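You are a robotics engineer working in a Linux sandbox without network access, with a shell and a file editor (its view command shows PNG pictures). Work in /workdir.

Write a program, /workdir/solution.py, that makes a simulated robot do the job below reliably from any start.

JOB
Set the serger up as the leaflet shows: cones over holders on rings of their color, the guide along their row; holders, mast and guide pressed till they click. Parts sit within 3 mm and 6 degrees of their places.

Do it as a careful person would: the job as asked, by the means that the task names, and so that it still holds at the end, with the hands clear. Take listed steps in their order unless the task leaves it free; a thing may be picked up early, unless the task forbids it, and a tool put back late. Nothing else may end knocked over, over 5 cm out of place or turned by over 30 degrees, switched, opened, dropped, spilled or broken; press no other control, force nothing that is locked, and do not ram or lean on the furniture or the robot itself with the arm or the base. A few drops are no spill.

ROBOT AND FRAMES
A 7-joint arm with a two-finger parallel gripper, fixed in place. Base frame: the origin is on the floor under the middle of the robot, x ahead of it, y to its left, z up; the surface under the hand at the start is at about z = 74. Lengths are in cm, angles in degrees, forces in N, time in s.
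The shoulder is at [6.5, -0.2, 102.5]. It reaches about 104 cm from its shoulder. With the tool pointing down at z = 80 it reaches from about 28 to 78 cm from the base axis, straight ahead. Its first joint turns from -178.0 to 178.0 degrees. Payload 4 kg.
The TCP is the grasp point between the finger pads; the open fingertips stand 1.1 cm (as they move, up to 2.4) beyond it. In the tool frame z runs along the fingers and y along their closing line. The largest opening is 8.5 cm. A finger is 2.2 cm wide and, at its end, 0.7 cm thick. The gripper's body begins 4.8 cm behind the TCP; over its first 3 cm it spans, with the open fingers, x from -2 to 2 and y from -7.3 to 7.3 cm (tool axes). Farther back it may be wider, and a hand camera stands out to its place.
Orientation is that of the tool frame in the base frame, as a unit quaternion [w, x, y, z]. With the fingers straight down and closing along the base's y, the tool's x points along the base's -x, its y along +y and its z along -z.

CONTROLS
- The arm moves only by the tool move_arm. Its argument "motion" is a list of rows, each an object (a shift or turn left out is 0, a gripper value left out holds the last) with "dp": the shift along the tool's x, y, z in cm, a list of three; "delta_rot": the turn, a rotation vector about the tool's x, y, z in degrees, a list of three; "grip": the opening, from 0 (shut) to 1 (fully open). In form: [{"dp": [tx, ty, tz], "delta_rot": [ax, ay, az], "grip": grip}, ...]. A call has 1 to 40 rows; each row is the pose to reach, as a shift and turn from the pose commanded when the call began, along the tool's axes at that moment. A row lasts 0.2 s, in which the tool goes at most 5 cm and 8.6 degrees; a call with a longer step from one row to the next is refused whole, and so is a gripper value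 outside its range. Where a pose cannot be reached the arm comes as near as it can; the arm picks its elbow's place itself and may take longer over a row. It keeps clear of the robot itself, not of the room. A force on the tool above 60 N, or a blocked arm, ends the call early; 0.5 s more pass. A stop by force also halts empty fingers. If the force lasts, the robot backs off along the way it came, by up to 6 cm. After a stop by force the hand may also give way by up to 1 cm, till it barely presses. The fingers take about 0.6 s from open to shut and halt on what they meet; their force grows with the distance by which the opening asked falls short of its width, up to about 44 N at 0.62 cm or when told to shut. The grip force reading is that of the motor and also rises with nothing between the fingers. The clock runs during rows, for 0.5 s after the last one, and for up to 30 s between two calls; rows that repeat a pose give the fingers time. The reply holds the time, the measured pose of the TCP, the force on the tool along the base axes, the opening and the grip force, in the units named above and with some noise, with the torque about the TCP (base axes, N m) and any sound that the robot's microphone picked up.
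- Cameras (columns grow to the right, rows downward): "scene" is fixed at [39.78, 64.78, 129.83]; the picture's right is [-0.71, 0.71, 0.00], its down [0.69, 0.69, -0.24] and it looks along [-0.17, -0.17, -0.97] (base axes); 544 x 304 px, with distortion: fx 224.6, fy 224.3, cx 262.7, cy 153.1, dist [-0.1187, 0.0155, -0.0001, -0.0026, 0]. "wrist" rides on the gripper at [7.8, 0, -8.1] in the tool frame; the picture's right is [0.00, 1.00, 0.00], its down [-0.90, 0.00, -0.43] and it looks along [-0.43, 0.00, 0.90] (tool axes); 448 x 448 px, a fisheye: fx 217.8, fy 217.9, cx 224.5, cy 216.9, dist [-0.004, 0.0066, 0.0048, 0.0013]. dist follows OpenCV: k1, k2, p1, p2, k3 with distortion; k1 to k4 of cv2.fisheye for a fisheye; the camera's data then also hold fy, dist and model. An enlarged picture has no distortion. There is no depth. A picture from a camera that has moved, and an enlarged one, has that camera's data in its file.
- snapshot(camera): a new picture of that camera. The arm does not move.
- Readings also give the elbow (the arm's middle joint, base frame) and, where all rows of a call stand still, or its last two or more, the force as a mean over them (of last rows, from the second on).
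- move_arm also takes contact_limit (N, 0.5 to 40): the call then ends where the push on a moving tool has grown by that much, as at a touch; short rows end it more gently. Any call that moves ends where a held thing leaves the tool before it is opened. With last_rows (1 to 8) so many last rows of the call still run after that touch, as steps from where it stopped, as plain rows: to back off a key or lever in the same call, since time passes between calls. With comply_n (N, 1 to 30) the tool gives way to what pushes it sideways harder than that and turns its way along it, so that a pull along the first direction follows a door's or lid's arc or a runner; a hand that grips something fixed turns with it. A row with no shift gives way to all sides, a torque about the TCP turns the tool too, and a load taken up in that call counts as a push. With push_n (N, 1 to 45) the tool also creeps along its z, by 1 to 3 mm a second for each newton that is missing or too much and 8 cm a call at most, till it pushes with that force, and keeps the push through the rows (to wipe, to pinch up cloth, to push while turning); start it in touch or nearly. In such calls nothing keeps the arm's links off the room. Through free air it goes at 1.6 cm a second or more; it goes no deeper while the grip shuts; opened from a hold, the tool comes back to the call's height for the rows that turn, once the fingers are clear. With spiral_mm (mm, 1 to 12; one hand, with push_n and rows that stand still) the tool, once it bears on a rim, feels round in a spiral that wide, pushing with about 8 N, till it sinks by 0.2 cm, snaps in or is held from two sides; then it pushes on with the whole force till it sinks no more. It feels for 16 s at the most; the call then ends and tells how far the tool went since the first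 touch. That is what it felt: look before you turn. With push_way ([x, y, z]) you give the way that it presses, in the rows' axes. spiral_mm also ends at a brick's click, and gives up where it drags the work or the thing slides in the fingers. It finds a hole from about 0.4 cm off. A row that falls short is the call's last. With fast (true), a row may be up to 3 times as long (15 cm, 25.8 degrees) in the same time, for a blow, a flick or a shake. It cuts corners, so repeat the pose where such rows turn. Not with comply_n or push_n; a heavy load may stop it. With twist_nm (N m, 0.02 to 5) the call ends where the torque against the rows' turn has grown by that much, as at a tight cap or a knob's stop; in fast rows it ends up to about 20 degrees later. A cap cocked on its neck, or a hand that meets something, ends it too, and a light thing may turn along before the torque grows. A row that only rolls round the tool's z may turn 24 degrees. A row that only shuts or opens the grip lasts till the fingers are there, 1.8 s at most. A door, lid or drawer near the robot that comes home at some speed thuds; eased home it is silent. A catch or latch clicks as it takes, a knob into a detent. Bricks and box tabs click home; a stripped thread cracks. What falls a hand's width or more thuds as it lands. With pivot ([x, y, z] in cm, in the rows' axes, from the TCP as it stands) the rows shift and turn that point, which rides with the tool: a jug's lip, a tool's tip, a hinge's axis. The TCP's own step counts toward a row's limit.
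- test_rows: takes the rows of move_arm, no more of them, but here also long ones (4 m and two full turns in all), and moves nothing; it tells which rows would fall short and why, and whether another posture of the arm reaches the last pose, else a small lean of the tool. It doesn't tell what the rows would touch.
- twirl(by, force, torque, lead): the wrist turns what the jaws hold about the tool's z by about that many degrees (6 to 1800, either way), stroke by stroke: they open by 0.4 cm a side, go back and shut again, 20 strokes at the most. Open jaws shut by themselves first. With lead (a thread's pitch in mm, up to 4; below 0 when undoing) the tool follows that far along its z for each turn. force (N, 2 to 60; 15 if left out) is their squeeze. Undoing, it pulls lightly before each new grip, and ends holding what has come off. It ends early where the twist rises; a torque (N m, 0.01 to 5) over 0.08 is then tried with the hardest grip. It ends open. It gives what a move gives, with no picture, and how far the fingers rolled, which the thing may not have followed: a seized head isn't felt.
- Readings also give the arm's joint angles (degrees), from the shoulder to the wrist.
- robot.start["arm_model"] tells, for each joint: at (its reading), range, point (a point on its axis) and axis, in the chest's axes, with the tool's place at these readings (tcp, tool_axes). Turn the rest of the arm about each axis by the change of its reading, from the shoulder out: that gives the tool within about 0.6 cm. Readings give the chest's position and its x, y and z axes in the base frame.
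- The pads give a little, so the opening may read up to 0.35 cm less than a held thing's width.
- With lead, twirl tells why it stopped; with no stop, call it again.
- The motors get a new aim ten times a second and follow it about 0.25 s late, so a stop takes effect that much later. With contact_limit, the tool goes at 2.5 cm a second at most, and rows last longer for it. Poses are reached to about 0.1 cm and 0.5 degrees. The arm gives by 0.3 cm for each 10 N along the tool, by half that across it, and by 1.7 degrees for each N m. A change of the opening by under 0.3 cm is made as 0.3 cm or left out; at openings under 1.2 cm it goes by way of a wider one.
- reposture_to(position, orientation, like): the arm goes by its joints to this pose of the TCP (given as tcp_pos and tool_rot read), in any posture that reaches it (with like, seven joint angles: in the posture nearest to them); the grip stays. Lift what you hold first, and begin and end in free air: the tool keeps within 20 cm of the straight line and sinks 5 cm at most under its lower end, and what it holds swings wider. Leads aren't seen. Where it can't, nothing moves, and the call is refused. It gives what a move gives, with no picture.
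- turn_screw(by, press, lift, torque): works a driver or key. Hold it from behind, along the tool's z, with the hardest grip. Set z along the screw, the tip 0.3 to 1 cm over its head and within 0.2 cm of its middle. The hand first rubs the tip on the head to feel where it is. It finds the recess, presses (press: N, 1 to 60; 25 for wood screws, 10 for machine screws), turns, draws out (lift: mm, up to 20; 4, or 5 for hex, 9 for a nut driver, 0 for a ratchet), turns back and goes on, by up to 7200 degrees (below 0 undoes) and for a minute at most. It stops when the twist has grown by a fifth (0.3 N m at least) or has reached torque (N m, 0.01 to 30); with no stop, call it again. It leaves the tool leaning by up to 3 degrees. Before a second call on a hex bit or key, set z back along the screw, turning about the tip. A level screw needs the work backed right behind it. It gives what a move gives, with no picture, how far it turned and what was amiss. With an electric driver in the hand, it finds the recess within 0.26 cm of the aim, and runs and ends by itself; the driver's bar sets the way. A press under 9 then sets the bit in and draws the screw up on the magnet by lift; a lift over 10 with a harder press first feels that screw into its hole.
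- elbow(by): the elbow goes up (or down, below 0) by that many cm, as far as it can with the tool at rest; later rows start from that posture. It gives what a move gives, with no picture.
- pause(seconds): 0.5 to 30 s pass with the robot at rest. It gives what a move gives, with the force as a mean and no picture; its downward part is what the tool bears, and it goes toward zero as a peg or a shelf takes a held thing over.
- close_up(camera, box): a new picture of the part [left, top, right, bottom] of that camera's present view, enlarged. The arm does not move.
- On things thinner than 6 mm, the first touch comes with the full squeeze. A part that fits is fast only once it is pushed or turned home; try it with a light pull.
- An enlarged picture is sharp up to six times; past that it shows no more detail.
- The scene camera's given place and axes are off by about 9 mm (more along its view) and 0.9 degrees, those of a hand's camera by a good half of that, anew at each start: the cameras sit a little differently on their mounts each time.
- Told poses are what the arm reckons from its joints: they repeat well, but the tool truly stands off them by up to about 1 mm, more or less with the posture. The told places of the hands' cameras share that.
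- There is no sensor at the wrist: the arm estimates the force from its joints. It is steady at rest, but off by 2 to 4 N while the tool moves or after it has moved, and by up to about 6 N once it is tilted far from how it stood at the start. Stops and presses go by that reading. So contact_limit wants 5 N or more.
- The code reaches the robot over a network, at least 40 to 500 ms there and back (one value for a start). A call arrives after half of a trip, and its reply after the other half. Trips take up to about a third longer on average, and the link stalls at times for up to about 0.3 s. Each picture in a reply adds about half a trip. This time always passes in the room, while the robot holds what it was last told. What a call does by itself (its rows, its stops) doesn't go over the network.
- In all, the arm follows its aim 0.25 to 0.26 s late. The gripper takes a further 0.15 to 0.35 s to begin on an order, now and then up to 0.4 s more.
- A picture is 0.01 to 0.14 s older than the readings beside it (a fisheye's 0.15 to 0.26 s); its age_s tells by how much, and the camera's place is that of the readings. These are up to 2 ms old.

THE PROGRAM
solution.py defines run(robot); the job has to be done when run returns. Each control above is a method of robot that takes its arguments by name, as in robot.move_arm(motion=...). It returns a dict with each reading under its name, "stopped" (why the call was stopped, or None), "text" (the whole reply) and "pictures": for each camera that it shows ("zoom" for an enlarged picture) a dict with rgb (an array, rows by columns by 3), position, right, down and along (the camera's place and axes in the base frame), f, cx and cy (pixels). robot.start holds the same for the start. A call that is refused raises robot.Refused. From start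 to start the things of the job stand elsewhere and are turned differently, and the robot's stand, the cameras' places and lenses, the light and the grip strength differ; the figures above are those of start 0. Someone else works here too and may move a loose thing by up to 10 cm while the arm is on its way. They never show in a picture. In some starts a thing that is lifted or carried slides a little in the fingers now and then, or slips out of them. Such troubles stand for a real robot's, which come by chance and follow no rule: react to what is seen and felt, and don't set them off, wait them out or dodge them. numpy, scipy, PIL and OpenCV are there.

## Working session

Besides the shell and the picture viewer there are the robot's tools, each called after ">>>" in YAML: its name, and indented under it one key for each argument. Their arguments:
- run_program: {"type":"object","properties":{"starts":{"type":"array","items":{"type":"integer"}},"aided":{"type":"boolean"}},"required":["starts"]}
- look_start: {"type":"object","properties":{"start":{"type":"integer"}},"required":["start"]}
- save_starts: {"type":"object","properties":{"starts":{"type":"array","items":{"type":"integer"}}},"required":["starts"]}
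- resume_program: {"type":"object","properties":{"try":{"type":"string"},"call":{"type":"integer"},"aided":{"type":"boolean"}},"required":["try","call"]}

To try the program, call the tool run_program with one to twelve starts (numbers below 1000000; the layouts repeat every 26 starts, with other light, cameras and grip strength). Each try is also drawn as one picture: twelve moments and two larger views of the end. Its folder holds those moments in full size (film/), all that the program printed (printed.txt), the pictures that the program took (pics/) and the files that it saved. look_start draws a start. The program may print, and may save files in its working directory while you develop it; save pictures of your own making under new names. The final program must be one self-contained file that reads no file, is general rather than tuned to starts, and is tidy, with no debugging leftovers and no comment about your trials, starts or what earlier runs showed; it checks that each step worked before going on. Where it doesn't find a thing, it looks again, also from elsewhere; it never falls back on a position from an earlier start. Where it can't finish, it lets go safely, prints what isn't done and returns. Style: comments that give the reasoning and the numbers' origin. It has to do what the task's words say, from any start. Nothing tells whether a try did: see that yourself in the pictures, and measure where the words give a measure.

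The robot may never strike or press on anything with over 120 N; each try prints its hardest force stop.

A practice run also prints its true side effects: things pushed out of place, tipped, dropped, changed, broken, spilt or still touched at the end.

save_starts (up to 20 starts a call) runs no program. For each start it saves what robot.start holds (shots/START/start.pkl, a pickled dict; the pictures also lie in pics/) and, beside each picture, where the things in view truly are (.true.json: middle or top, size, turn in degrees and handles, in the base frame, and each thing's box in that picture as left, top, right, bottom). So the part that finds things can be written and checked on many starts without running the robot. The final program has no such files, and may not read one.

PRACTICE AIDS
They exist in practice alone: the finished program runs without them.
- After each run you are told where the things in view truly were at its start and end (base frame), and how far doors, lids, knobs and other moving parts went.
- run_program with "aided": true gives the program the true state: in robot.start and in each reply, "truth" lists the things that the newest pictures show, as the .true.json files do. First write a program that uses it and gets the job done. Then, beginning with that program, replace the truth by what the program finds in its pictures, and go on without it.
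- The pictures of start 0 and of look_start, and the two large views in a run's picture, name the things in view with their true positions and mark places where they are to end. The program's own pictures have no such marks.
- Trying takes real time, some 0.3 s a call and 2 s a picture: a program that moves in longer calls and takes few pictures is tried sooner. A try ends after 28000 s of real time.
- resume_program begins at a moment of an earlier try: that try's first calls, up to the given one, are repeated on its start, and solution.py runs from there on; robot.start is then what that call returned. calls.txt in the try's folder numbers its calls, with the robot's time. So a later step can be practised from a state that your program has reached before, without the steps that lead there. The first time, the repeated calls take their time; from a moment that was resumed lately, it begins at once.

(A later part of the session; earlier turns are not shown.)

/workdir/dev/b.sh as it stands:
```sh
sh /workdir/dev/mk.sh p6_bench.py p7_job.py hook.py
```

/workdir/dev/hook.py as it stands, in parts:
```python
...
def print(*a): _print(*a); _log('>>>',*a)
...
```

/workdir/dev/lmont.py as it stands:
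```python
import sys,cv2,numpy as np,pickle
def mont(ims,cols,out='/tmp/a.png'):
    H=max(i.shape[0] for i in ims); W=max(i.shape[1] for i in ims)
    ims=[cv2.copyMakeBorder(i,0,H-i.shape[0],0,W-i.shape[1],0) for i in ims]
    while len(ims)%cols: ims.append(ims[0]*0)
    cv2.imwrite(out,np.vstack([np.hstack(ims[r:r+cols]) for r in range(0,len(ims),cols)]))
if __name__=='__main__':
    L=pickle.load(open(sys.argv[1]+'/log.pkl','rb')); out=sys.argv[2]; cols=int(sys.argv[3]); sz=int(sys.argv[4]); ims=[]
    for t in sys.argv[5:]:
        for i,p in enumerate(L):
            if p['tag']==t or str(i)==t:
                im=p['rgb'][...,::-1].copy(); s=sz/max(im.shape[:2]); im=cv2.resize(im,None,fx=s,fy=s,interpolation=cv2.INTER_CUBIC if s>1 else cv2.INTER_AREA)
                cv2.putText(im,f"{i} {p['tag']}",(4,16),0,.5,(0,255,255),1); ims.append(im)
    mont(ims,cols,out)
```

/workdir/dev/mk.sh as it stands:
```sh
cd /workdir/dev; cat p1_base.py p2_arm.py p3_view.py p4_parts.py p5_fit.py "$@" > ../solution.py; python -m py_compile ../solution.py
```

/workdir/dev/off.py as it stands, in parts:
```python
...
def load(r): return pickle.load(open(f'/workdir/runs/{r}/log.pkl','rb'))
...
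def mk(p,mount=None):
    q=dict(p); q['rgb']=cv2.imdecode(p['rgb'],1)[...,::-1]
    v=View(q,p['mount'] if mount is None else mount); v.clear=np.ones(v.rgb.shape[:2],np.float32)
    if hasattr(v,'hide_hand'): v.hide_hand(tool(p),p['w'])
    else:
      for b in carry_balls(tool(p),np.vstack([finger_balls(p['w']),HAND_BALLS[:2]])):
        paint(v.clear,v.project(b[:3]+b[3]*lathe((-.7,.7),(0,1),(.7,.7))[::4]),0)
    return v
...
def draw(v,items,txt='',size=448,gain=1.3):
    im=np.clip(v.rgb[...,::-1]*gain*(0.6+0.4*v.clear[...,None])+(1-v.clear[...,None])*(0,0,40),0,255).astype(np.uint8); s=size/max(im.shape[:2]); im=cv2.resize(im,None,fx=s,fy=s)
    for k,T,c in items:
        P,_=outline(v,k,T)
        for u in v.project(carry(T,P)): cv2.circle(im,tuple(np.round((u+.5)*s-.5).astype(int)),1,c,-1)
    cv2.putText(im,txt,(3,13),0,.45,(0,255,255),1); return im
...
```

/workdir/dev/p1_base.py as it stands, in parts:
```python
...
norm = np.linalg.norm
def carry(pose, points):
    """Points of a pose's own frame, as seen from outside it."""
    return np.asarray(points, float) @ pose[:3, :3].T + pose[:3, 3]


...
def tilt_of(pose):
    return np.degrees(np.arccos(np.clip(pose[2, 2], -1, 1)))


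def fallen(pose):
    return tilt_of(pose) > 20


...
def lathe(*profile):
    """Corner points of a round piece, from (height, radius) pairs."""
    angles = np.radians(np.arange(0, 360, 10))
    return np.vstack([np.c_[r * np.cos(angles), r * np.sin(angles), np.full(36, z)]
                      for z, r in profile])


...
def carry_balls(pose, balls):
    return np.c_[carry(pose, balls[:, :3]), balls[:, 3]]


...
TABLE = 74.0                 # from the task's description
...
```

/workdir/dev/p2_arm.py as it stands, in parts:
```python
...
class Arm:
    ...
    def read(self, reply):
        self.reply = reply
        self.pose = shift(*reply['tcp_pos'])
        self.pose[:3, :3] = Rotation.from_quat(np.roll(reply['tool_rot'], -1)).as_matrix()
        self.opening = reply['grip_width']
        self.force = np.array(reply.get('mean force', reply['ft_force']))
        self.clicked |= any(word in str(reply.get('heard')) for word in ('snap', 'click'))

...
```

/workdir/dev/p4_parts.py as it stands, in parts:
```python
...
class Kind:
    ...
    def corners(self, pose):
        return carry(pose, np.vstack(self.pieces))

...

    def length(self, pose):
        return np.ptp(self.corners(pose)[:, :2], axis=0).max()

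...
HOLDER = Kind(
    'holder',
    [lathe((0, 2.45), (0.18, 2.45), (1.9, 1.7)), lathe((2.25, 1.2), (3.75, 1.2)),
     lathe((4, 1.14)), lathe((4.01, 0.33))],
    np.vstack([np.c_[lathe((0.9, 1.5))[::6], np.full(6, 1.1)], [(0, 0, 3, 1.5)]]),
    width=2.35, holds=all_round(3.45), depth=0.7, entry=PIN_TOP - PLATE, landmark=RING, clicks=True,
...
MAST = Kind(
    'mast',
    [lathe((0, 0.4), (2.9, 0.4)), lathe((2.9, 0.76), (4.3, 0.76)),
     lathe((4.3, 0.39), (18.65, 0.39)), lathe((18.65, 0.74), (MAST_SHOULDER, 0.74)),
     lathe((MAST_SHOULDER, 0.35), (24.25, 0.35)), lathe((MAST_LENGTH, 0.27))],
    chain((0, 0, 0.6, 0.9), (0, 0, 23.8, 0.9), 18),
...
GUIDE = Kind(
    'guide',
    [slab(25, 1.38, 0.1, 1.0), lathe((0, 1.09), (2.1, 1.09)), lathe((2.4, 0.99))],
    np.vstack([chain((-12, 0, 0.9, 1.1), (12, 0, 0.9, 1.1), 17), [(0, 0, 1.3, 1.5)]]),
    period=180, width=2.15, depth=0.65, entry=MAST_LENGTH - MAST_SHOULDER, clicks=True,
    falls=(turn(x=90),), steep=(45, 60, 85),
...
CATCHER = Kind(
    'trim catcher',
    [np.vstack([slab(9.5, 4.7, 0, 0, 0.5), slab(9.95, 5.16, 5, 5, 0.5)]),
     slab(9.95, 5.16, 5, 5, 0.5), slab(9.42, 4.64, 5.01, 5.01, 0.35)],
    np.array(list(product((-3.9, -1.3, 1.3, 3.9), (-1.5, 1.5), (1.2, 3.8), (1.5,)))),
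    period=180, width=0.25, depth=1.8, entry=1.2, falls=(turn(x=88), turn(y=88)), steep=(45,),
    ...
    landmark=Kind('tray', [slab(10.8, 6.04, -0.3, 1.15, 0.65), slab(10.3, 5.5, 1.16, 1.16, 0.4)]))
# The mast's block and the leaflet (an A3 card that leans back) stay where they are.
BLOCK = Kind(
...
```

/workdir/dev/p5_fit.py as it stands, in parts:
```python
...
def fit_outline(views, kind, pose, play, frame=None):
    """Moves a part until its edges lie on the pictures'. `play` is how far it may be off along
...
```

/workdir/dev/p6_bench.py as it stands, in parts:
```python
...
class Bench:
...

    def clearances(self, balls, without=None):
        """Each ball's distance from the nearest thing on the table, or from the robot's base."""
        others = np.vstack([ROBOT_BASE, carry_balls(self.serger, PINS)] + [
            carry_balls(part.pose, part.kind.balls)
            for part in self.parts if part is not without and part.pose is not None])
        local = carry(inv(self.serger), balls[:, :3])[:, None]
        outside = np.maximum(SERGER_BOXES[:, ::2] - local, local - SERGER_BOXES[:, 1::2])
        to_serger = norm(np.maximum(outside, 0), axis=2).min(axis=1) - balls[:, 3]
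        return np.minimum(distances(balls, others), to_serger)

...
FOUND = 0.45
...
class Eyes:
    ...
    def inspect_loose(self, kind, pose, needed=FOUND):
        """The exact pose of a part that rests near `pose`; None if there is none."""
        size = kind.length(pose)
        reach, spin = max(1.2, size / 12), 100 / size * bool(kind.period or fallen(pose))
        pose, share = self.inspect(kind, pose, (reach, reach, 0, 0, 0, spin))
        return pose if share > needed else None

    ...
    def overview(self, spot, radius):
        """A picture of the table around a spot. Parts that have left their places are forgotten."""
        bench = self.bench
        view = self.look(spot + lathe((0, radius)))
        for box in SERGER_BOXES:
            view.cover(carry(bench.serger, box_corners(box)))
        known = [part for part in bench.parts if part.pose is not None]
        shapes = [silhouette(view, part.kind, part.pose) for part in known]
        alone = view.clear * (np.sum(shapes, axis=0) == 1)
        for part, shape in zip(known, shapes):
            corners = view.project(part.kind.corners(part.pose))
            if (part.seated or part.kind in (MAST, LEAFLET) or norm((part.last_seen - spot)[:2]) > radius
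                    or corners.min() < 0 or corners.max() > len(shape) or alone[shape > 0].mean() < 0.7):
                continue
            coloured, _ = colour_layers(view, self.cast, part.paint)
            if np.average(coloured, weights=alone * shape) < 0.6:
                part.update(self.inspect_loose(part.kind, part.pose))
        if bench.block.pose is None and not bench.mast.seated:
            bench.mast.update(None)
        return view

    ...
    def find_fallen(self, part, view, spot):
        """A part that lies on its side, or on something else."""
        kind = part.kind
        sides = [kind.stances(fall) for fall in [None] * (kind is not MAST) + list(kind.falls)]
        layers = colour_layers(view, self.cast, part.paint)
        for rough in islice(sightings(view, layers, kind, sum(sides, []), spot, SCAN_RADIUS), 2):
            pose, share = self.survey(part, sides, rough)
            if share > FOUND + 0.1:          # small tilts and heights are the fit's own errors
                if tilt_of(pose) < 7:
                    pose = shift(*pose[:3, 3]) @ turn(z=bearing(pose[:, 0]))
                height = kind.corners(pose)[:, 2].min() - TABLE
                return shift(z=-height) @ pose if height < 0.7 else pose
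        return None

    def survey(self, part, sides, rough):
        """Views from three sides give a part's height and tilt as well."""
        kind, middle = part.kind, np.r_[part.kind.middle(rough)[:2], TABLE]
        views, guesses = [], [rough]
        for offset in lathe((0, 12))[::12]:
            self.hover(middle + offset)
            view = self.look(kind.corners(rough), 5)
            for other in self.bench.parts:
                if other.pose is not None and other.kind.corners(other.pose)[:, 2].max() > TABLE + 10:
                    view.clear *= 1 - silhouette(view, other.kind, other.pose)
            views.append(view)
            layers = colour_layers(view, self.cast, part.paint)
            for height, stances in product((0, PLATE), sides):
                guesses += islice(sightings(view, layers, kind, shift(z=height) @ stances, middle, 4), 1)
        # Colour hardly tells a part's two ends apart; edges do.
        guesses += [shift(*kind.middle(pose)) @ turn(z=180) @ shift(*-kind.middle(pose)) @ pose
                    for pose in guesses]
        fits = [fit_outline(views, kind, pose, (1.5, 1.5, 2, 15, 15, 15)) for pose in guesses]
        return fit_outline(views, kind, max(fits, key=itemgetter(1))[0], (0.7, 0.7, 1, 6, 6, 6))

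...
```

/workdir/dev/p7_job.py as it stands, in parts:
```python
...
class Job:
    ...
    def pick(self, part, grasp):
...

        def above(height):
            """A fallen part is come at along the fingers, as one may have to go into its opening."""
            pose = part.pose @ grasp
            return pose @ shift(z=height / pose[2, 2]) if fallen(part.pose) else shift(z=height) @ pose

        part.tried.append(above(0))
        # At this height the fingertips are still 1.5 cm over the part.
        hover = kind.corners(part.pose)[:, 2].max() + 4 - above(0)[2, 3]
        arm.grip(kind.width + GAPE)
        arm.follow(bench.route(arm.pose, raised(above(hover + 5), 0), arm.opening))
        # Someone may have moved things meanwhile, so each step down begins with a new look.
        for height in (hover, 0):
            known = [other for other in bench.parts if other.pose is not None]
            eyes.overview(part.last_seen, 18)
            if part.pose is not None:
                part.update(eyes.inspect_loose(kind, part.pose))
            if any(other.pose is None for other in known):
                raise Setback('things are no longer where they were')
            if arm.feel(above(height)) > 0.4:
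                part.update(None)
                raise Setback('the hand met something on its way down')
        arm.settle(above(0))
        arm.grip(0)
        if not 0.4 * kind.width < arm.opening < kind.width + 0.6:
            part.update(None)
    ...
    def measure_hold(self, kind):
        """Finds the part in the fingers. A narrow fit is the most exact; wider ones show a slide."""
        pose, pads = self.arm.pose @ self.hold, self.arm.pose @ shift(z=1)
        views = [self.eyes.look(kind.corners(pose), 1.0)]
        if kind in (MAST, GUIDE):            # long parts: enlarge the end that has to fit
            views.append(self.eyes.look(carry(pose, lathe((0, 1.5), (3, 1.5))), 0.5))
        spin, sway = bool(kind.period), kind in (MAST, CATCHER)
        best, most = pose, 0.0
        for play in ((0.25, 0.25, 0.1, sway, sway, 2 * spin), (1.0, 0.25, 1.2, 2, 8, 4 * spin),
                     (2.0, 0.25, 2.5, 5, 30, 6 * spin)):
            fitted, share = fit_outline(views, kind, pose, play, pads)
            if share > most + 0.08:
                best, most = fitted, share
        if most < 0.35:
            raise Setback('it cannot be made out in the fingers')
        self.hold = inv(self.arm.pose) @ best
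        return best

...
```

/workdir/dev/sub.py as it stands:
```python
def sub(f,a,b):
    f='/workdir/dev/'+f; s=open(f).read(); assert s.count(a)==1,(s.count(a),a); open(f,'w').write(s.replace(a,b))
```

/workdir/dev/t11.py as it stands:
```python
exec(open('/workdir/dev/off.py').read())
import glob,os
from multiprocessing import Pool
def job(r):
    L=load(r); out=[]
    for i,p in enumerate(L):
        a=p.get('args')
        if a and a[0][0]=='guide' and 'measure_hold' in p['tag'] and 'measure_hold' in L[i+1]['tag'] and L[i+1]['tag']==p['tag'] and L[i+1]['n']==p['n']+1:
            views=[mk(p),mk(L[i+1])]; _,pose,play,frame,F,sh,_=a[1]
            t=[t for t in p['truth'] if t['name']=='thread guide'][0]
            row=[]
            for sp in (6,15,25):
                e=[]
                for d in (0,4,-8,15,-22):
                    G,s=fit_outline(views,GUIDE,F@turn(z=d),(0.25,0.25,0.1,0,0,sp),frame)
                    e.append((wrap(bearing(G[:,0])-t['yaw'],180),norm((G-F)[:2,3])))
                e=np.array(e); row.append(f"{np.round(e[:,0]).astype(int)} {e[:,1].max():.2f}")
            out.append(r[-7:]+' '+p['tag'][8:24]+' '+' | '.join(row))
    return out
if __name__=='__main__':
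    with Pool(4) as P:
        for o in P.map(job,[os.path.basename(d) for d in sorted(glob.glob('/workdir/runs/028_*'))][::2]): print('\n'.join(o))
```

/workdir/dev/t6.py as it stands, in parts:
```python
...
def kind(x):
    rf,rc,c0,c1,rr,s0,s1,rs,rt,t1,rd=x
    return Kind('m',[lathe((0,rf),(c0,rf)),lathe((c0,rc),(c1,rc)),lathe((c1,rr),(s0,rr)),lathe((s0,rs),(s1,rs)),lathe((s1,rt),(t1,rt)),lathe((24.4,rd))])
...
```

View /tmp/a.png

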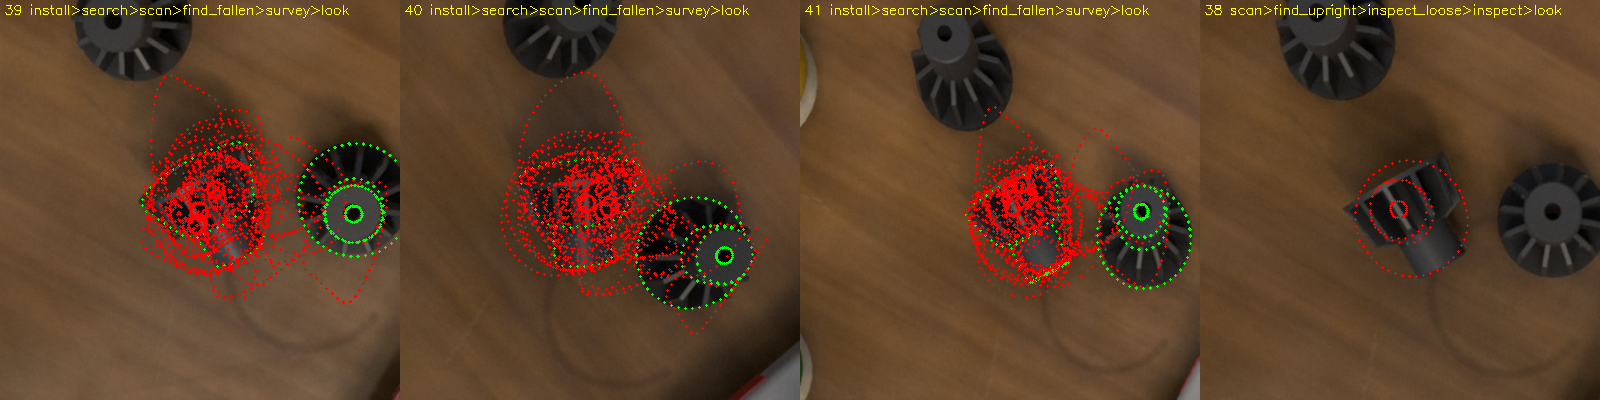

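```bash
cd /workdir && python - <<'E'
import glob,re,numpy as np,collections
R=collections.defaultdict(lambda:([],[]))
for f in sorted(glob.glob('runs/02[678]_*/log.txt')):
    L=open(f).read().split('\n'); ins=False
    for i,l in enumerate(L):
        if l.startswith('  #'): 
            if ins and L[i-1].strip().startswith('fit'):
                m=re.match(r'\s*fit (.*?) ([\d.]+) at .* tilt ([\d.]+) moved.*truth off \[(.*)\] tilt (\d+)',L[i-1])
                if m:
                    off=np.linalg.norm([float(x) for x in m[4].split()]); ok=off<0.9 and abs(float(m[3])-int(m[5]))<12
                    R[m[1]][0 if ok else 1].append(float(m[2]))
            ins='survey>look' in l
for k,(a,b) in R.items(): print(k,'right',sorted(a),'wrong',sorted(x for x in b if x>0.3))
E
```

```text
holder right [0.52, 0.52, 0.53, 0.55, 0.58, 0.59, 0.61, 0.65, 0.65, 0.66, 0.84] wrong [0.43, 0.44]
mast right [0.66, 0.67, 0.69, 0.7] wrong [0.32, 0.32, 0.32, 0.37, 0.37, 0.37, 0.37, 0.38, 0.38, 0.42, 0.47, 0.49, 0.54]
cone right [0.68, 0.69] wrong []
trim catcher right [0.78, 0.82] wrong []
guide right [0.54] wrong [0.33, 0.33, 0.33, 0.36, 0.36, 0.37, 0.37, 0.49, 0.52, 0.53, 0.53]
```

```bash
cd /workdir/dev && cat > t12.py <<'E'
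exec(open('/workdir/dev/off.py').read())
L=load('028_start56'); ims=[]
for i,p in enumerate(L):
    a=p.get('args')
    if a and a[-1][0]=='holder' and fallen(a[-1][4]) and p['n']>275 and p['n']<338:
        v=mk(p); ims.append(draw(v,[(HOLDER,a[-1][4],(0,255,0))],f"{i} {a[-1][5]:.2f}",520,2.2))
mont(ims[-6:],3,'/tmp/a.png')
E
python t12.py
```

```text
(no output)
```

View /tmp/a.png

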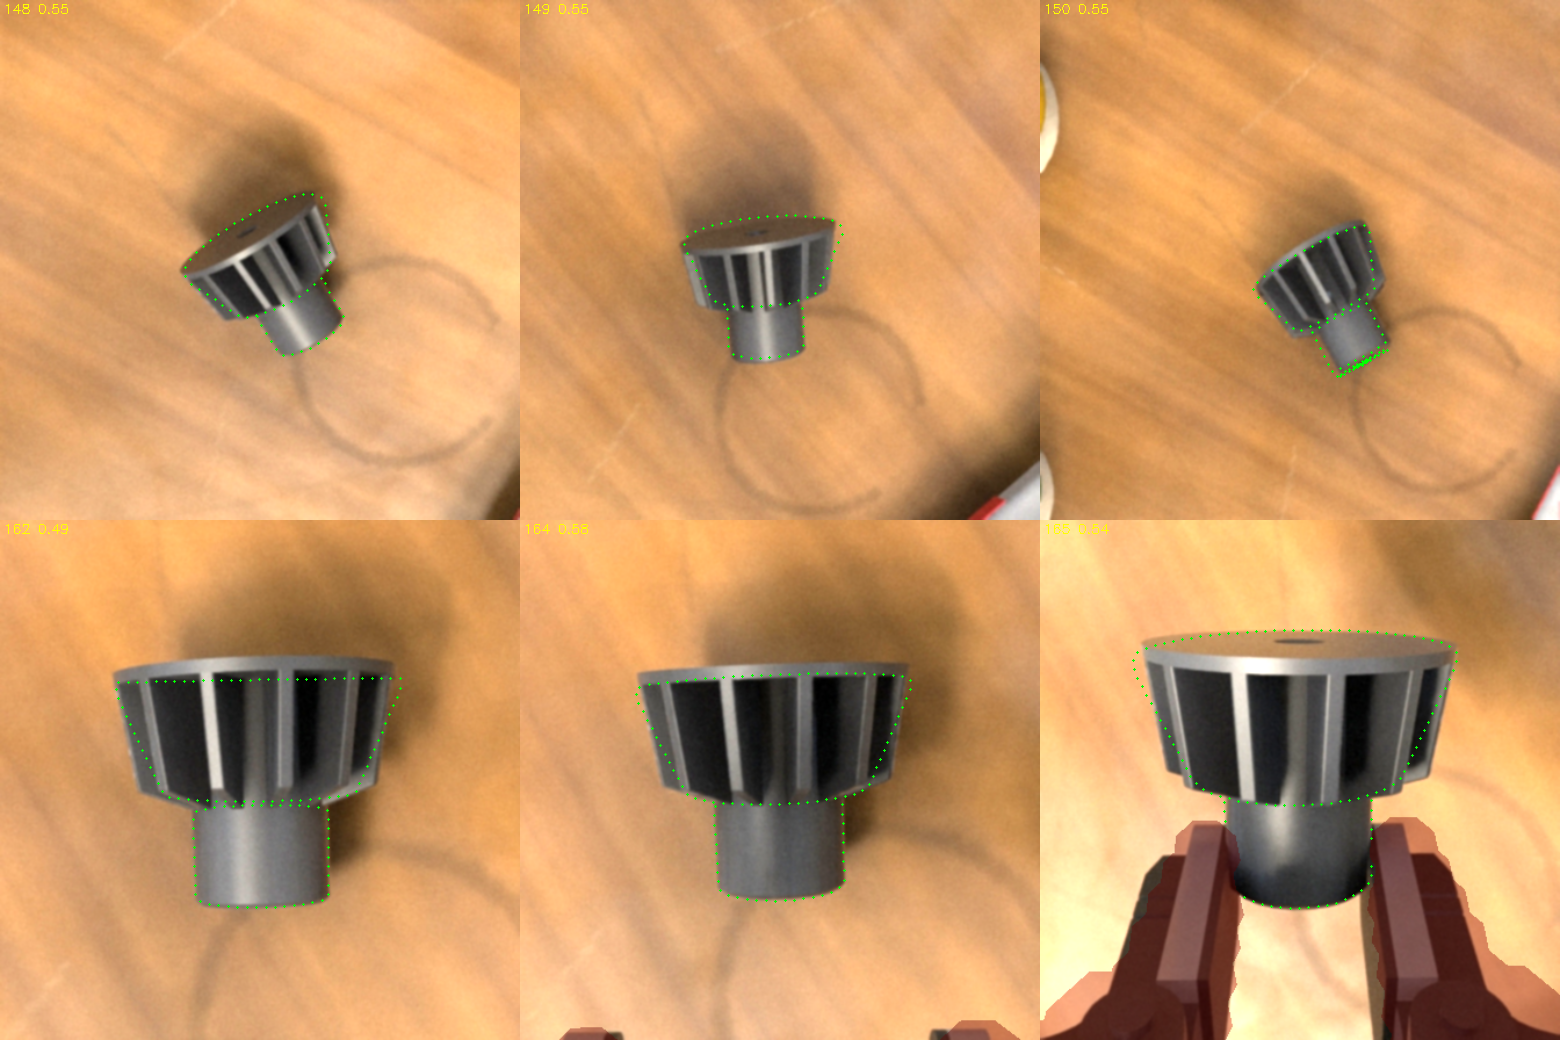

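```bash
cd /workdir/dev && cat > t13.py <<'E'
exec(open('/workdir/dev/off.py').read())
import glob,os,copy
from multiprocessing import Pool
cases=[]
for r in ['028_start56']+[os.path.basename(d) for d in sorted(glob.glob('/workdir/runs/02[67]_*'))]+['028_start52','028_start54','028_start60']:
    L=load(r); cnt={}
    for i,p in enumerate(L):
        a=p.get('args')
        if not(a and a[-1][0]=='holder'): continue
        a=a[0] if 'measure_hold' in p['tag'] else a[-1]
        ts=[t for t in p['truth'] or [] if t['name']=='cone holder']
        if not ts: continue
        c=carry(a[4],(0,0,2)); t=min(ts,key=lambda t:norm(c-t['centre']))
        if norm(c-t['centre'])>0.6 or abs(tilt_of(a[4])-t['tilt'])>10: continue
        g='lying' if t['tilt']>60 else 'hand' if 'measure_hold' in p['tag'] else 'check' if 'check' in p['tag'] else 'far' if 'search' in p['tag'] else 'near'
        cnt[g]=cnt.get(g,0)+1
        if cnt[g]<=(9 if g=='lying' else 2): cases.append((g,[mk(q) for q in L[i-a[6]+1:i+1]] if a[6]==1 or len(L[i-a[6]+1].get('args',[]))==len(p['args']) and L[i-a[6]+1]['tag']==p['tag'] else None,a,t))
cases=[c for c in cases if c[1]]
def job(m):
    K=copy.copy(HOLDER); K.pieces=[lathe((0,2.45),(0.18,2.45),*m)]+HOLDER.pieces[1:]; R={}
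    for g,v,a,t in cases:
        F,s=fit_outline(v,K,a[1],a[2],a[3]); R.setdefault(g,[]).append((s,norm(carry(F,(0,0,2))-t['centre']),abs(tilt_of(F)-t['tilt']),norm((F-a[4])[:2,3])))
    return str(m)+''.join(f"\n    {g}({len(x)}) share {np.mean(x,0)[0]:.2f} min {np.min(x,0)[0]:.2f} err {np.mean(x,0)[1]:.3f} tilt {np.mean(x,0)[2]:.1f} chg {np.max(x,0)[3]:.2f}" for g,x in sorted(R.items()))
if __name__=='__main__':
    with Pool(4) as P: print('\n'.join(P.map(job,[((1.9,1.7),),((2.0,2.05),(2.25,1.2)),((2.0,2.12),(2.25,1.2)),((1.9,2.05),(2.25,1.2))])))
E
OMP_NUM_THREADS=1 python t13.py
```

```text
((1.9, 1.7),)
    check(32) share 0.75 min 0.70 err 0.146 tilt 0.4 chg 0.01
    far(32) share 0.85 min 0.82 err 0.111 tilt 0.0 chg 0.00
    hand(32) share 0.77 min 0.64 err 0.143 tilt 0.2 chg 0.00
    lying(27) share 0.60 min 0.43 err 0.227 tilt 3.5 chg 0.02
    near(32) share 0.77 min 0.72 err 0.123 tilt 0.0 chg 0.00
((2.0, 2.05), (2.25, 1.2))
    check(32) share 0.72 min 0.66 err 0.161 tilt 0.4 chg 0.02
    far(32) share 0.83 min 0.78 err 0.110 tilt 0.0 chg 0.01
    hand(32) share 0.78 min 0.66 err 0.144 tilt 0.2 chg 0.01
    lying(27) share 0.61 min 0.41 err 0.209 tilt 2.4 chg 0.16
    near(32) share 0.76 min 0.68 err 0.123 tilt 0.0 chg 0.01
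((2.0, 2.12), (2.25, 1.2))
    check(32) share 0.72 min 0.66 err 0.175 tilt 0.5 chg 0.02
    far(32) share 0.82 min 0.76 err 0.111 tilt 0.0 chg 0.01
    hand(32) share 0.77 min 0.65 err 0.143 tilt 0.2 chg 0.01
    lying(27) share 0.61 min 0.40 err 0.208 tilt 2.5 chg 0.18
    near(32) share 0.75 min 0.67 err 0.123 tilt 0.0 chg 0.00
((1.9, 2.05), (2.25, 1.2))
    check(32) share 0.72 min 0.67 err 0.173 tilt 0.5 chg 0.02
    far(32) share 0.83 min 0.78 err 0.110 tilt 0.0 chg 0.01
    hand(32) share 0.78 min 0.65 err 0.144 tilt 0.2 chg 0.00
    lying(27) share 0.61 min 0.42 err 0.210 tilt 2.7 chg 0.16
    near(32) share 0.75 min 0.66 err 0.123 tilt 0.0 chg 0.01
```

```bash
cd /workdir/dev && sed -i 's/for sp in (6,15,25):/for nv in (1,2):/; s/G,s=fit_outline(views,GUIDE,F@turn(z=d),(0.25,0.25,0.1,0,0,sp),frame)/G,s=fit_outline(views[:nv],GUIDE,F@turn(z=d),(0.15,0.15,0,0,0,25),F)/' t11.py && OMP_NUM_THREADS=1 python t11.py
```

```text
start52 pick>measure_hol [0 0 0 0 0] 0.02 | [0 0 0 0 0] 0.00
start52 seat>carry_over> [0 0 0 0 0] 0.01 | [0 0 0 0 0] 0.00
start52 seat>enter>measu [0 0 0 0 0] 0.00 | [  0   0   0   0 -12] 0.00
start54 pick>measure_hol [0 0 0 0 0] 0.11 | [ -1  -1  -1  -1 -21] 0.00
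start54 seat>carry_over> [-1 -1 -1 -1 -1] 0.01 | [ -1  -1  -1  -1 -22] 0.00
start54 seat>enter>measu [-1 -1 -1 -1 -1] 0.01 | [ -1  -1  -1  -1 -19] 0.00
start56 pick>measure_hol [0 0 0 0 0] 0.00 | [  0   0   0   0 -13] 0.00
start56 seat>carry_over> [-1 -1 -1 -1 -1] 0.04 | [-1 -1 -1 -1 -1] 0.00
start56 seat>enter>measu [-1 -1 -1 -1 -1] 0.02 | [ -1  -1  -1  -1 -16] 0.00
start58 pick>measure_hol [-1 -1 -1 -1 -1] 0.01 | [-1 -1 -1 -1 -1] 0.00
start58 seat>carry_over> [0 0 0 0 0] 0.01 | [0 0 0 0 0] 0.00
start58 seat>enter>measu [-1 -1 -1 -1 -1] 0.02 | [ -1  -1  -1  -1 -20] 0.00
start60 pick>measure_hol [-1 -1 -1 -1 -1] 0.10 | [-1 -1 -1 -1 -1] 0.00
start60 seat>carry_over> [0 0 0 0 0] 0.13 | [  0   0   0   0 -17] 0.00
start60 seat>enter>measu [-1  0 -1 -1 -1] 0.10 | [ -1   0  -1   0 -18] 0.00
start60 pick>measure_hol [0 0 0 0 0] 0.07 | [0 0 0 0 0] 0.00
start60 seat>carry_over> [0 0 0 0 0] 0.11 | [0 0 0 0 0] 0.00
start60 seat>enter>measu [0 0 0 0 0] 0.16 | [  0   0   0   0 -16] 0.00
start62 pick>measure_hol [-1 -1 -1 -1 -1] 0.01 | [-1 -1 -1 -1 -1] 0.00
start62 seat>carry_over> [0 0 0 0 0] 0.01 | [  0   0   0   0 -19] 0.00
start62 seat>enter>measu [-1 -1 -1 -1 -1] 0.03 | [ -1  -1  -1  -1 -19] 0.00
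```

```bash
cd /workdir/dev && python - <<'E'
from sub import sub
sub('p7_job.py',"""        spin, sway = bool(kind.period), kind in (MAST, CATCHER)
""","""        if kind is GUIDE:                    # its round hub can turn between the pads
            pose, _ = fit_outline(views[:1], kind, pose, (0, 0, 0, 0, 0, 25), pose)
        spin, sway = bool(kind.period), kind in (MAST, CATCHER)
""")
sub('p6_bench.py',"""            for other in self.bench.parts:
                if other.pose is not None and other.kind.corners(other.pose)[:, 2].max() > TABLE + 10:
""","""            for other in self.bench.known():         # tall things hide it, and twins mislead
                if other.kind is kind or other.kind.top(other.pose) > TABLE + 10:
""")
sub('p6_bench.py',"""    def clearances(self, balls, without=None):""","""    def known(self):
        return [part for part in self.parts if part.pose is not None]

    def clearances(self, balls, without=None):""")
sub('p6_bench.py',"""            carry_balls(part.pose, part.kind.balls)
            for part in self.parts if part is not without and part.pose is not None])""","""            carry_balls(part.pose, part.kind.balls) for part in self.known() if part is not without])""")
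sub('p6_bench.py',"known = [part for part in bench.parts if part.pose is not None]","known = bench.known()")
sub('p7_job.py',"known = [other for other in bench.parts if other.pose is not None]","known = bench.known()")
sub('p7_job.py',"if any(other.pose is None for other in known):","if bench.known() != known:")
sub('p7_job.py',"kind.corners(part.pose)[:, 2].max()","kind.top(part.pose)")
sub('p4_parts.py',"""    def length(self, pose):""","""    def top(self, pose):
        return self.corners(pose)[:, 2].max()

    def length(self, pose):""")
sub('p6_bench.py',"""            if share > FOUND + 0.1:          # small tilts and heights are the fit's own errors
                if tilt_of(pose) < 7:
""","""            if share > FOUND + (0.1 if kind in SLENDER else 0.03):       # rods fit any long edge
                if tilt_of(pose) < 7:        # small tilts and heights are the fit's own errors
""")
sub('p7_job.py',"        if kind in (MAST, GUIDE):            # long parts: enlarge the end that has to fit","        if kind in SLENDER:                  # also enlarge the end that has to fit")
sub('p4_parts.py',"# The mast's block and","SLENDER = (MAST, GUIDE)\n# The mast's block and")
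sub('p6_bench.py',"        return pose if share > needed else None","        return pose if share > needed - 0.08 * fallen(pose) else None    # lying, it shows fewer edges")
E
sh b.sh; grep -h "" ../runs/028_*/log.txt | grep -E "TOUCH|stopped" | sed -E 's/.*s (install>)?([a-z_>]+) p.*stopped.: .(stopped in row [0-9]+: )?(.{0,25}).*/\2 \4/' | sort | uniq -c | sort -rn | head -20
```

```text
     78 seat>lower>feel TOUCH'}
     19 seat>enter>feel TOUCH'}
     16 seat>enter>push it sank and bears again, 
      5 seat>carry_over the held thing left the t
      1 set_down>lower>feel TOUCH'}
      1 pick>go the held thing left the t
```

>>> run_program:
  starts: [64,65,66,67,68,69,70,71,72,73,74,75]
  aided: true

```text
start 64: the program ran to its end; ended at 953 s after 457 calls; force stops 0; side effects: sg cone red on the floor; picture: runs/029_start64/film.png
truly, at the start (base frame, cm): serger cone middle [51.8, 43.1, 79.6], turned -104.0 degrees; serger cone middle [39.9, 61.1, 79.6], turned 62.0 degrees; serger cone middle [57.0, 66.7, 79.6], turned -71.0 degrees; serger cone middle [63.8, 34.9, 79.6], turned -174.0 degrees; cone holder middle [39.9, 47.9, 76.0], turned 151.0 degrees; cone holder middle [49.7, 35.1, 76.0], turned -89.0 degrees; cone holder middle [43.5, 27.1, 76.0], turned -158.0 degrees; cone holder middle [77.3, 19.8, 76.0], turned 24.0 degrees; thread mast middle [59.4, 55.2, 87.0], turned -116.0 degrees; thread guide middle [52.8, -20.4, 75.2], turned 148.0 degrees
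truly, at the end (base frame, cm): serger cone middle [44.8, 21.0, 82.8], turned -119.0 degrees; serger cone middle [6.0, 43.7, 3.0], turned -61.0 degrees; serger cone middle [60.3, 20.9, 82.8], turned -119.0 degrees; serger cone middle [67.7, 21.0, 82.8], turned -158.0 degrees; trim catcher middle [67.4, -6.1, 76.5], turned -11.0 degrees; cone holder middle [52.5, 21.0, 79.2], turned -104.0 degrees; thread mast middle [59.4, 55.2, 87.0], turned -116.0 degrees; thread guide middle [52.8, -20.4, 75.2], turned 148.0 degrees
green cone: things are no longer where they were
red cone: it slipped out of the fingers
Stopped: the red cone is nowhere to be seen.
Not in place: mast, red cone, trim catcher, guide

start 65: the program ran to its end; ended at 601 s after 406 calls; force stops 0; side effects: none; picture: runs/029_start65/film.png
truly, at the start (base frame, cm): serger cone middle [45.5, 25.9, 79.6], turned 28.0 degrees; serger cone middle [37.0, 49.8, 79.6], turned 18.0 degrees; serger cone middle [62.4, 58.3, 79.6], turned -9.0 degrees; serger cone middle [48.8, 45.2, 79.6], turned -76.0 degrees; trim catcher middle [47.5, -26.4, 76.5], turned -51.0 degrees; cone holder middle [41.0, 35.4, 76.0], turned 105.0 degrees; cone holder middle [32.2, 39.3, 76.0], turned -31.0 degrees; cone holder middle [58.2, 24.9, 76.0], turned -100.0 degrees; cone holder middle [65.6, 30.0, 76.0], turned -93.0 degrees; thread mast middle [64.2, 44.1, 87.0], turned -75.0 degrees; thread guide middle [61.6, -22.8, 75.2], turned 103.0 degrees
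truly, at the end (base frame, cm): serger cone middle [40.0, 16.0, 82.8], turned 13.0 degrees; serger cone middle [47.5, 16.0, 82.8], turned -22.0 degrees; serger cone middle [55.2, 16.0, 82.8], turned -85.0 degrees; serger cone middle [62.8, 16.1, 82.8], turned -77.0 degrees; trim catcher middle [43.3, -10.8, 77.5], turned -179.0 degrees; thread mast middle [51.3, 11.3, 89.8], turned 0.0 degrees; thread guide middle [51.3, 11.3, 101.5], turned 180.0 degrees
blue cone: things are no longer where they were
blue cone: it slipped out of the fingers
The serger is set up.

start 66: the program ran to its end; ended at 635 s after 402 calls; force stops 0; side effects: none; picture: runs/029_start66/film.png
truly, at the start (base frame, cm): serger cone middle [38.9, -13.6, 79.6], turned -35.0 degrees; serger cone middle [82.2, 11.6, 79.6], turned 23.0 degrees; serger cone middle [65.5, 3.6, 79.6], turned 146.0 degrees; serger cone middle [73.6, -2.9, 79.6], turned -97.0 degrees; trim catcher middle [32.3, -62.9, 76.5], turned 11.0 degrees; cone holder middle [56.8, -5.7, 76.0], turned 167.0 degrees; cone holder middle [56.6, -17.8, 76.0], turned 158.0 degrees; cone holder middle [92.2, -7.7, 76.0], turned 70.0 degrees; cone holder middle [70.1, -27.6, 76.0], turned 30.0 degrees; thread mast middle [76.4, -16.8, 87.0], turned -137.0 degrees
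truly, at the end (base frame, cm): serger cone middle [46.6, -16.9, 82.8], turned -35.0 degrees; serger cone middle [52.0, -22.4, 82.8], turned -37.0 degrees; serger cone middle [57.5, -27.7, 82.8], turned 146.0 degrees; serger cone middle [62.8, -33.1, 82.8], turned -97.0 degrees; trim catcher middle [30.1, -38.0, 77.5], turned 135.0 degrees; thread mast middle [51.3, -28.3, 89.8], turned -61.0 degrees; thread guide middle [51.3, -28.3, 101.5], turned 135.0 degrees
The serger is set up.

start 67: the program ran to its end; ended at 767 s after 426 calls; force stops 0; side effects: none; picture: runs/029_start67/film.png
truly, at the start (base frame, cm): serger cone middle [46.4, 37.5, 79.6], turned -87.0 degrees; serger cone middle [38.2, 41.5, 79.6], turned -86.0 degrees; serger cone middle [36.3, 28.3, 79.6], turned -79.0 degrees; serger cone middle [51.6, 52.1, 79.6], turned 39.0 degrees; trim catcher middle [65.9, -27.7, 76.5], turned 73.0 degrees; cone holder middle [70.7, 24.5, 76.0], turned 100.0 degrees; cone holder middle [47.7, 64.1, 76.0], turned 36.0 degrees; cone holder middle [70.7, 15.4, 76.0], turned -123.0 degrees; cone holder middle [47.0, 26.7, 76.0], turned -20.0 degrees; thread mast middle [59.7, 41.3, 87.0], turned -81.0 degrees; thread guide middle [68.3, -11.5, 75.2], turned -169.0 degrees
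truly, at the end (base frame, cm): serger cone middle [39.9, 16.0, 82.8], turned -102.0 degrees; serger cone middle [47.5, 16.0, 82.8], turned -101.0 degrees; serger cone middle [55.2, 16.0, 82.8], turned -80.0 degrees; serger cone middle [62.6, 16.0, 82.8], turned 24.0 degrees; trim catcher middle [43.2, -10.8, 77.5], turned -179.0 degrees; thread mast middle [51.3, 11.3, 89.8], turned -30.0 degrees; thread guide middle [51.3, 11.3, 101.5], turned -180.0 degrees
holder: things are no longer where they were
The serger is set up.

start 68: the program ran to its end; ended at 663 s after 454 calls; force stops 0; side effects: none; picture: runs/029_start68/film.png
truly, at the start (base frame, cm): serger cone middle [42.3, 29.2, 79.6], turned -177.0 degrees; serger cone middle [37.5, 46.2, 79.6], turned -15.0 degrees; serger cone middle [62.1, 20.6, 79.6], turned -164.0 degrees; serger cone middle [50.7, 43.6, 79.6], turned 156.0 degrees; trim catcher middle [40.0, -42.5, 76.5], turned 40.0 degrees; cone holder middle [56.0, 31.4, 76.0], turned -18.0 degrees; cone holder middle [41.2, 16.2, 76.0], turned -7.0 degrees; cone holder middle [51.3, 12.7, 76.0], turned 56.0 degrees; cone holder middle [63.1, 45.8, 76.0], turned -150.0 degrees; thread mast middle [69.1, 30.5, 87.0], turned -95.0 degrees; thread guide middle [68.2, -28.0, 75.2], turned 155.0 degrees
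truly, at the end (base frame, cm): serger cone middle [39.9, 6.1, 82.8], turned 172.0 degrees; serger cone middle [47.5, 6.0, 82.8], turned -74.0 degrees; serger cone middle [55.1, 6.1, 82.8], turned -135.0 degrees; serger cone middle [62.7, 6.2, 82.8], turned 138.0 degrees; trim catcher middle [43.5, -20.7, 77.5], turned -178.0 degrees; thread mast middle [51.3, 1.3, 89.8], turned 164.0 degrees; thread guide middle [51.3, 1.3, 101.5], turned 180.0 degrees
yellow cone: it slipped out of the fingers
trim catcher: things are no longer where they were
The serger is set up.

start 69: the program ran to its end; ended at 574 s after 383 calls; force stops 0; side effects: none; picture: runs/029_start69/film.png
truly, at the start (base frame, cm): serger cone middle [4.2, 56.8, 79.6], turned -49.0 degrees; serger cone middle [-6.5, 62.0, 79.6], turned -30.0 degrees; serger cone middle [5.5, 44.5, 79.6], turned -157.0 degrees; serger cone middle [-2.7, 49.3, 79.6], turned 141.0 degrees; trim catcher middle [53.6, 11.4, 76.5], turned -37.0 degrees; cone holder middle [10.3, 36.6, 76.0], turned 169.0 degrees; cone holder middle [13.7, 50.6, 76.0], turned -19.0 degrees; cone holder middle [17.2, 60.5, 76.0], turned -17.0 degrees; cone holder middle [25.7, 65.8, 76.0], turned 5.0 degrees; thread mast middle [13.2, 76.5, 87.0], turned -75.0 degrees; thread guide middle [49.0, 23.9, 75.2], turned 31.0 degrees
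truly, at the end (base frame, cm): serger cone middle [16.9, 39.6, 82.8], turned -64.0 degrees; serger cone middle [22.3, 44.9, 82.8], turned -45.0 degrees; serger cone middle [27.7, 50.3, 82.8], turned -158.0 degrees; serger cone middle [33.0, 55.7, 82.8], turned 126.0 degrees; trim catcher middle [38.2, 22.9, 77.5], turned -135.0 degrees; cone holder middle [33.0, 55.7, 79.2], turned -158.0 degrees; thread mast middle [28.3, 44.3, 89.8], turned 165.0 degrees; thread guide middle [28.3, 44.3, 101.5], turned -130.0 degrees
The serger is set up.

start 70: the program ran to its end; ended at 627 s after 393 calls; force stops 0; side effects: none; picture: runs/029_start70/film.png
truly, at the start (base frame, cm): serger cone middle [17.5, 62.3, 79.6], turned -42.0 degrees; serger cone middle [-3.7, 65.9, 79.6], turned -119.0 degrees; serger cone middle [17.3, 43.1, 79.6], turned 80.0 degrees; serger cone middle [7.9, 74.4, 79.6], turned 156.0 degrees; trim catcher middle [64.3, -2.1, 76.5], turned 155.0 degrees; cone holder middle [6.3, 48.3, 76.0], turned 144.0 degrees; cone holder middle [23.8, 51.1, 76.0], turned 93.0 degrees; cone holder middle [17.2, 28.9, 76.0], turned 50.0 degrees; cone holder middle [36.0, 55.8, 76.0], turned 96.0 degrees; thread mast middle [23.6, 73.6, 87.0], turned -46.0 degrees
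truly, at the end (base frame, cm): serger cone middle [24.1, 32.5, 82.8], turned -57.0 degrees; serger cone middle [29.4, 37.9, 82.8], turned -179.0 degrees; serger cone middle [34.7, 43.3, 82.8], turned 95.0 degrees; serger cone middle [40.2, 48.7, 82.8], turned 81.0 degrees; trim catcher middle [45.4, 15.9, 77.5], turned 47.0 degrees; thread mast middle [35.4, 37.2, 89.8], turned 30.0 degrees; thread guide middle [35.4, 37.2, 101.5], turned 45.0 degrees
holder: things are no longer where they were
The serger is set up.

start 71: the program ran to its end; ended at 621 s after 387 calls; force stops 0; side effects: none; picture: runs/029_start71/film.png
truly, at the start (base frame, cm): serger cone middle [74.6, -14.3, 79.6], turned -88.0 degrees; serger cone middle [49.7, -3.0, 79.6], turned -118.0 degrees; serger cone middle [62.7, 2.5, 79.6], turned -99.0 degrees; serger cone middle [74.1, 11.2, 79.6], turned -16.0 degrees; trim catcher middle [20.2, -50.0, 76.5], turned 172.0 degrees; cone holder middle [62.2, 15.2, 76.0], turned 41.0 degrees; cone holder middle [55.3, 9.9, 76.0], turned -74.0 degrees; cone holder middle [72.5, -1.0, 76.0], turned -119.0 degrees; cone holder middle [62.3, -11.4, 76.0], turned 79.0 degrees; thread mast middle [82.8, -6.2, 87.0], turned -123.0 degrees; thread guide middle [45.8, -47.4, 75.2], turned -46.0 degrees
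truly, at the end (base frame, cm): serger cone middle [46.6, -9.9, 82.8], turned -73.0 degrees; serger cone middle [52.0, -15.4, 82.8], turned -118.0 degrees; serger cone middle [57.4, -20.8, 82.8], turned -100.0 degrees; serger cone middle [62.8, -26.1, 82.8], turned -32.0 degrees; trim catcher middle [30.1, -31.2, 77.5], turned 136.0 degrees; thread mast middle [51.3, -21.2, 89.8], turned 119.0 degrees; thread guide middle [51.3, -21.2, 101.5], turned 135.0 degrees
The serger is set up.

start 72: the program ran to its end; ended at 592 s after 376 calls; force stops 0; side effects: none; picture: runs/029_start72/film.png
truly, at the start (base frame, cm): serger cone middle [23.2, 65.0, 79.6], turned -15.0 degrees; serger cone middle [21.9, 47.1, 79.6], turned -39.0 degrees; serger cone middle [40.2, 42.2, 79.6], turned -154.0 degrees; serger cone middle [12.9, 51.6, 79.6], turned 39.0 degrees; trim catcher middle [68.5, -7.5, 76.5], turned -111.0 degrees; cone holder middle [38.2, 14.3, 76.0], turned -32.0 degrees; cone holder middle [31.5, 35.6, 76.0], turned -57.0 degrees; cone holder middle [25.0, 28.8, 76.0], turned 15.0 degrees; cone holder middle [45.9, 52.7, 76.0], turned -155.0 degrees; thread mast middle [35.8, 56.8, 87.0], turned -27.0 degrees; thread guide middle [72.6, 14.7, 75.2], turned 67.0 degrees; mast block middle [35.8, 56.8, 75.7], turned -27.0 degrees
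truly, at the end (base frame, cm): serger cone middle [38.1, 25.5, 82.8], turned -45.0 degrees; serger cone middle [43.4, 30.8, 82.8], turned -69.0 degrees; serger cone middle [48.8, 36.2, 82.8], turned -109.0 degrees; trim catcher middle [59.5, 9.0, 77.5], turned -135.0 degrees; thread mast middle [49.5, 30.1, 89.8], turned 46.0 degrees; thread guide middle [49.5, 30.1, 101.5], turned 45.0 degrees
The serger is set up.

start 73: the program ran to its end; ended at 594 s after 368 calls; force stops 0; side effects: none; picture: runs/029_start73/film.png
truly, at the start (base frame, cm): serger cone middle [63.6, -17.9, 79.6], turned -150.0 degrees; serger cone middle [54.4, 4.7, 79.6], turned 9.0 degrees; serger cone middle [41.2, -14.5, 79.6], turned 44.0 degrees; serger cone middle [72.4, -12.1, 79.6], turned -76.0 degrees; trim catcher middle [6.4, -66.1, 76.5], turned 109.0 degrees; cone holder middle [56.7, -45.1, 76.0], turned 151.0 degrees; cone holder middle [27.5, -20.4, 76.0], turned -121.0 degrees; cone holder middle [42.6, -24.7, 76.0], turned -150.0 degrees; cone holder middle [57.3, -28.0, 76.0], turned -135.0 degrees; thread mast middle [69.2, -27.4, 87.0], turned -127.0 degrees; thread guide middle [12.1, -55.9, 75.2], turned 140.0 degrees; mast block middle [69.2, -27.4, 75.7], turned -127.0 degrees
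truly, at the end (base frame, cm): serger cone middle [32.5, -24.0, 82.8], turned 166.0 degrees; serger cone middle [37.8, -29.3, 82.8], turned -36.0 degrees; serger cone middle [43.2, -34.7, 82.8], turned 59.0 degrees; serger cone middle [48.6, -40.1, 82.8], turned -64.0 degrees; trim catcher middle [16.0, -45.3, 77.5], turned 136.0 degrees; thread mast middle [37.2, -35.4, 89.8], turned -57.0 degrees; thread guide middle [37.2, -35.4, 101.5], turned 135.0 degrees
The serger is set up.

start 74: the program ran to its end; ended at 608 s after 384 calls; force stops 0; side effects: none; picture: runs/029_start74/film.png
truly, at the start (base frame, cm): serger cone middle [49.5, 35.2, 79.6], turned -158.0 degrees; serger cone middle [48.2, 62.9, 79.6], turned 152.0 degrees; serger cone middle [70.0, 29.6, 79.6], turned -44.0 degrees; serger cone middle [37.1, 30.6, 79.6], turned -151.0 degrees; trim catcher middle [69.2, -24.9, 76.5], turned 30.0 degrees; cone holder middle [58.8, 43.0, 76.0], turned -140.0 degrees; cone holder middle [46.6, 47.2, 76.0], turned -70.0 degrees; cone holder middle [58.5, 27.2, 76.0], turned -79.0 degrees; cone holder middle [70.9, 39.8, 76.0], turned 22.0 degrees; thread mast middle [64.2, 53.9, 87.0], turned -85.0 degrees; thread guide middle [60.8, -12.5, 75.2], turned -3.0 degrees
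truly, at the end (base frame, cm): serger cone middle [45.0, 21.0, 82.8], turned -176.0 degrees; serger cone middle [52.6, 21.0, 82.8], turned 93.0 degrees; serger cone middle [60.2, 21.0, 82.8], turned -119.0 degrees; serger cone middle [67.8, 21.1, 82.8], turned -152.0 degrees; trim catcher middle [48.3, -5.7, 77.5], turned -179.0 degrees; thread mast middle [56.3, 16.3, 89.8], turned 150.0 degrees; thread guide middle [56.3, 16.3, 101.5], turned -180.0 degrees
The serger is set up.

start 75: the program ran to its end; ended at 594 s after 394 calls; force stops 0; side effects: none; picture: runs/029_start75/film.png
truly, at the start (base frame, cm): serger cone middle [35.9, 40.1, 79.6], turned -111.0 degrees; serger cone middle [50.0, 33.5, 79.6], turned -125.0 degrees; serger cone middle [38.4, 9.8, 79.6], turned 15.0 degrees; serger cone middle [48.1, 19.5, 79.6], turned 166.0 degrees; trim catcher middle [54.4, -51.9, 76.5], turned 147.0 degrees; cone holder middle [47.3, 8.3, 76.0], turned -180.0 degrees; cone holder middle [69.6, -1.4, 76.0], turned 29.0 degrees; cone holder middle [54.5, 4.5, 76.0], turned -75.0 degrees; cone holder middle [58.9, 14.3, 76.0], turned 90.0 degrees; thread mast middle [69.3, 15.0, 87.0], turned -105.0 degrees; thread guide middle [43.3, -48.5, 75.2], turned 91.0 degrees; mast block middle [69.3, 15.0, 75.7], turned -105.0 degrees
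truly, at the end (base frame, cm): serger cone middle [39.9, -4.1, 82.8], turned 174.0 degrees; serger cone middle [47.6, -4.0, 82.8], turned -119.0 degrees; serger cone middle [55.2, -3.9, 82.8], turned 44.0 degrees; serger cone middle [62.7, -3.9, 82.8], turned -179.0 degrees; trim catcher middle [43.3, -30.7, 77.5], turned -178.0 degrees; thread mast middle [51.3, -8.7, 89.8], turned -34.0 degrees; thread guide middle [51.3, -8.7, 101.5], turned 0.0 degrees
red cone: things are no longer where they were
red cone: it slipped out of the fingers
The serger is set up.
```

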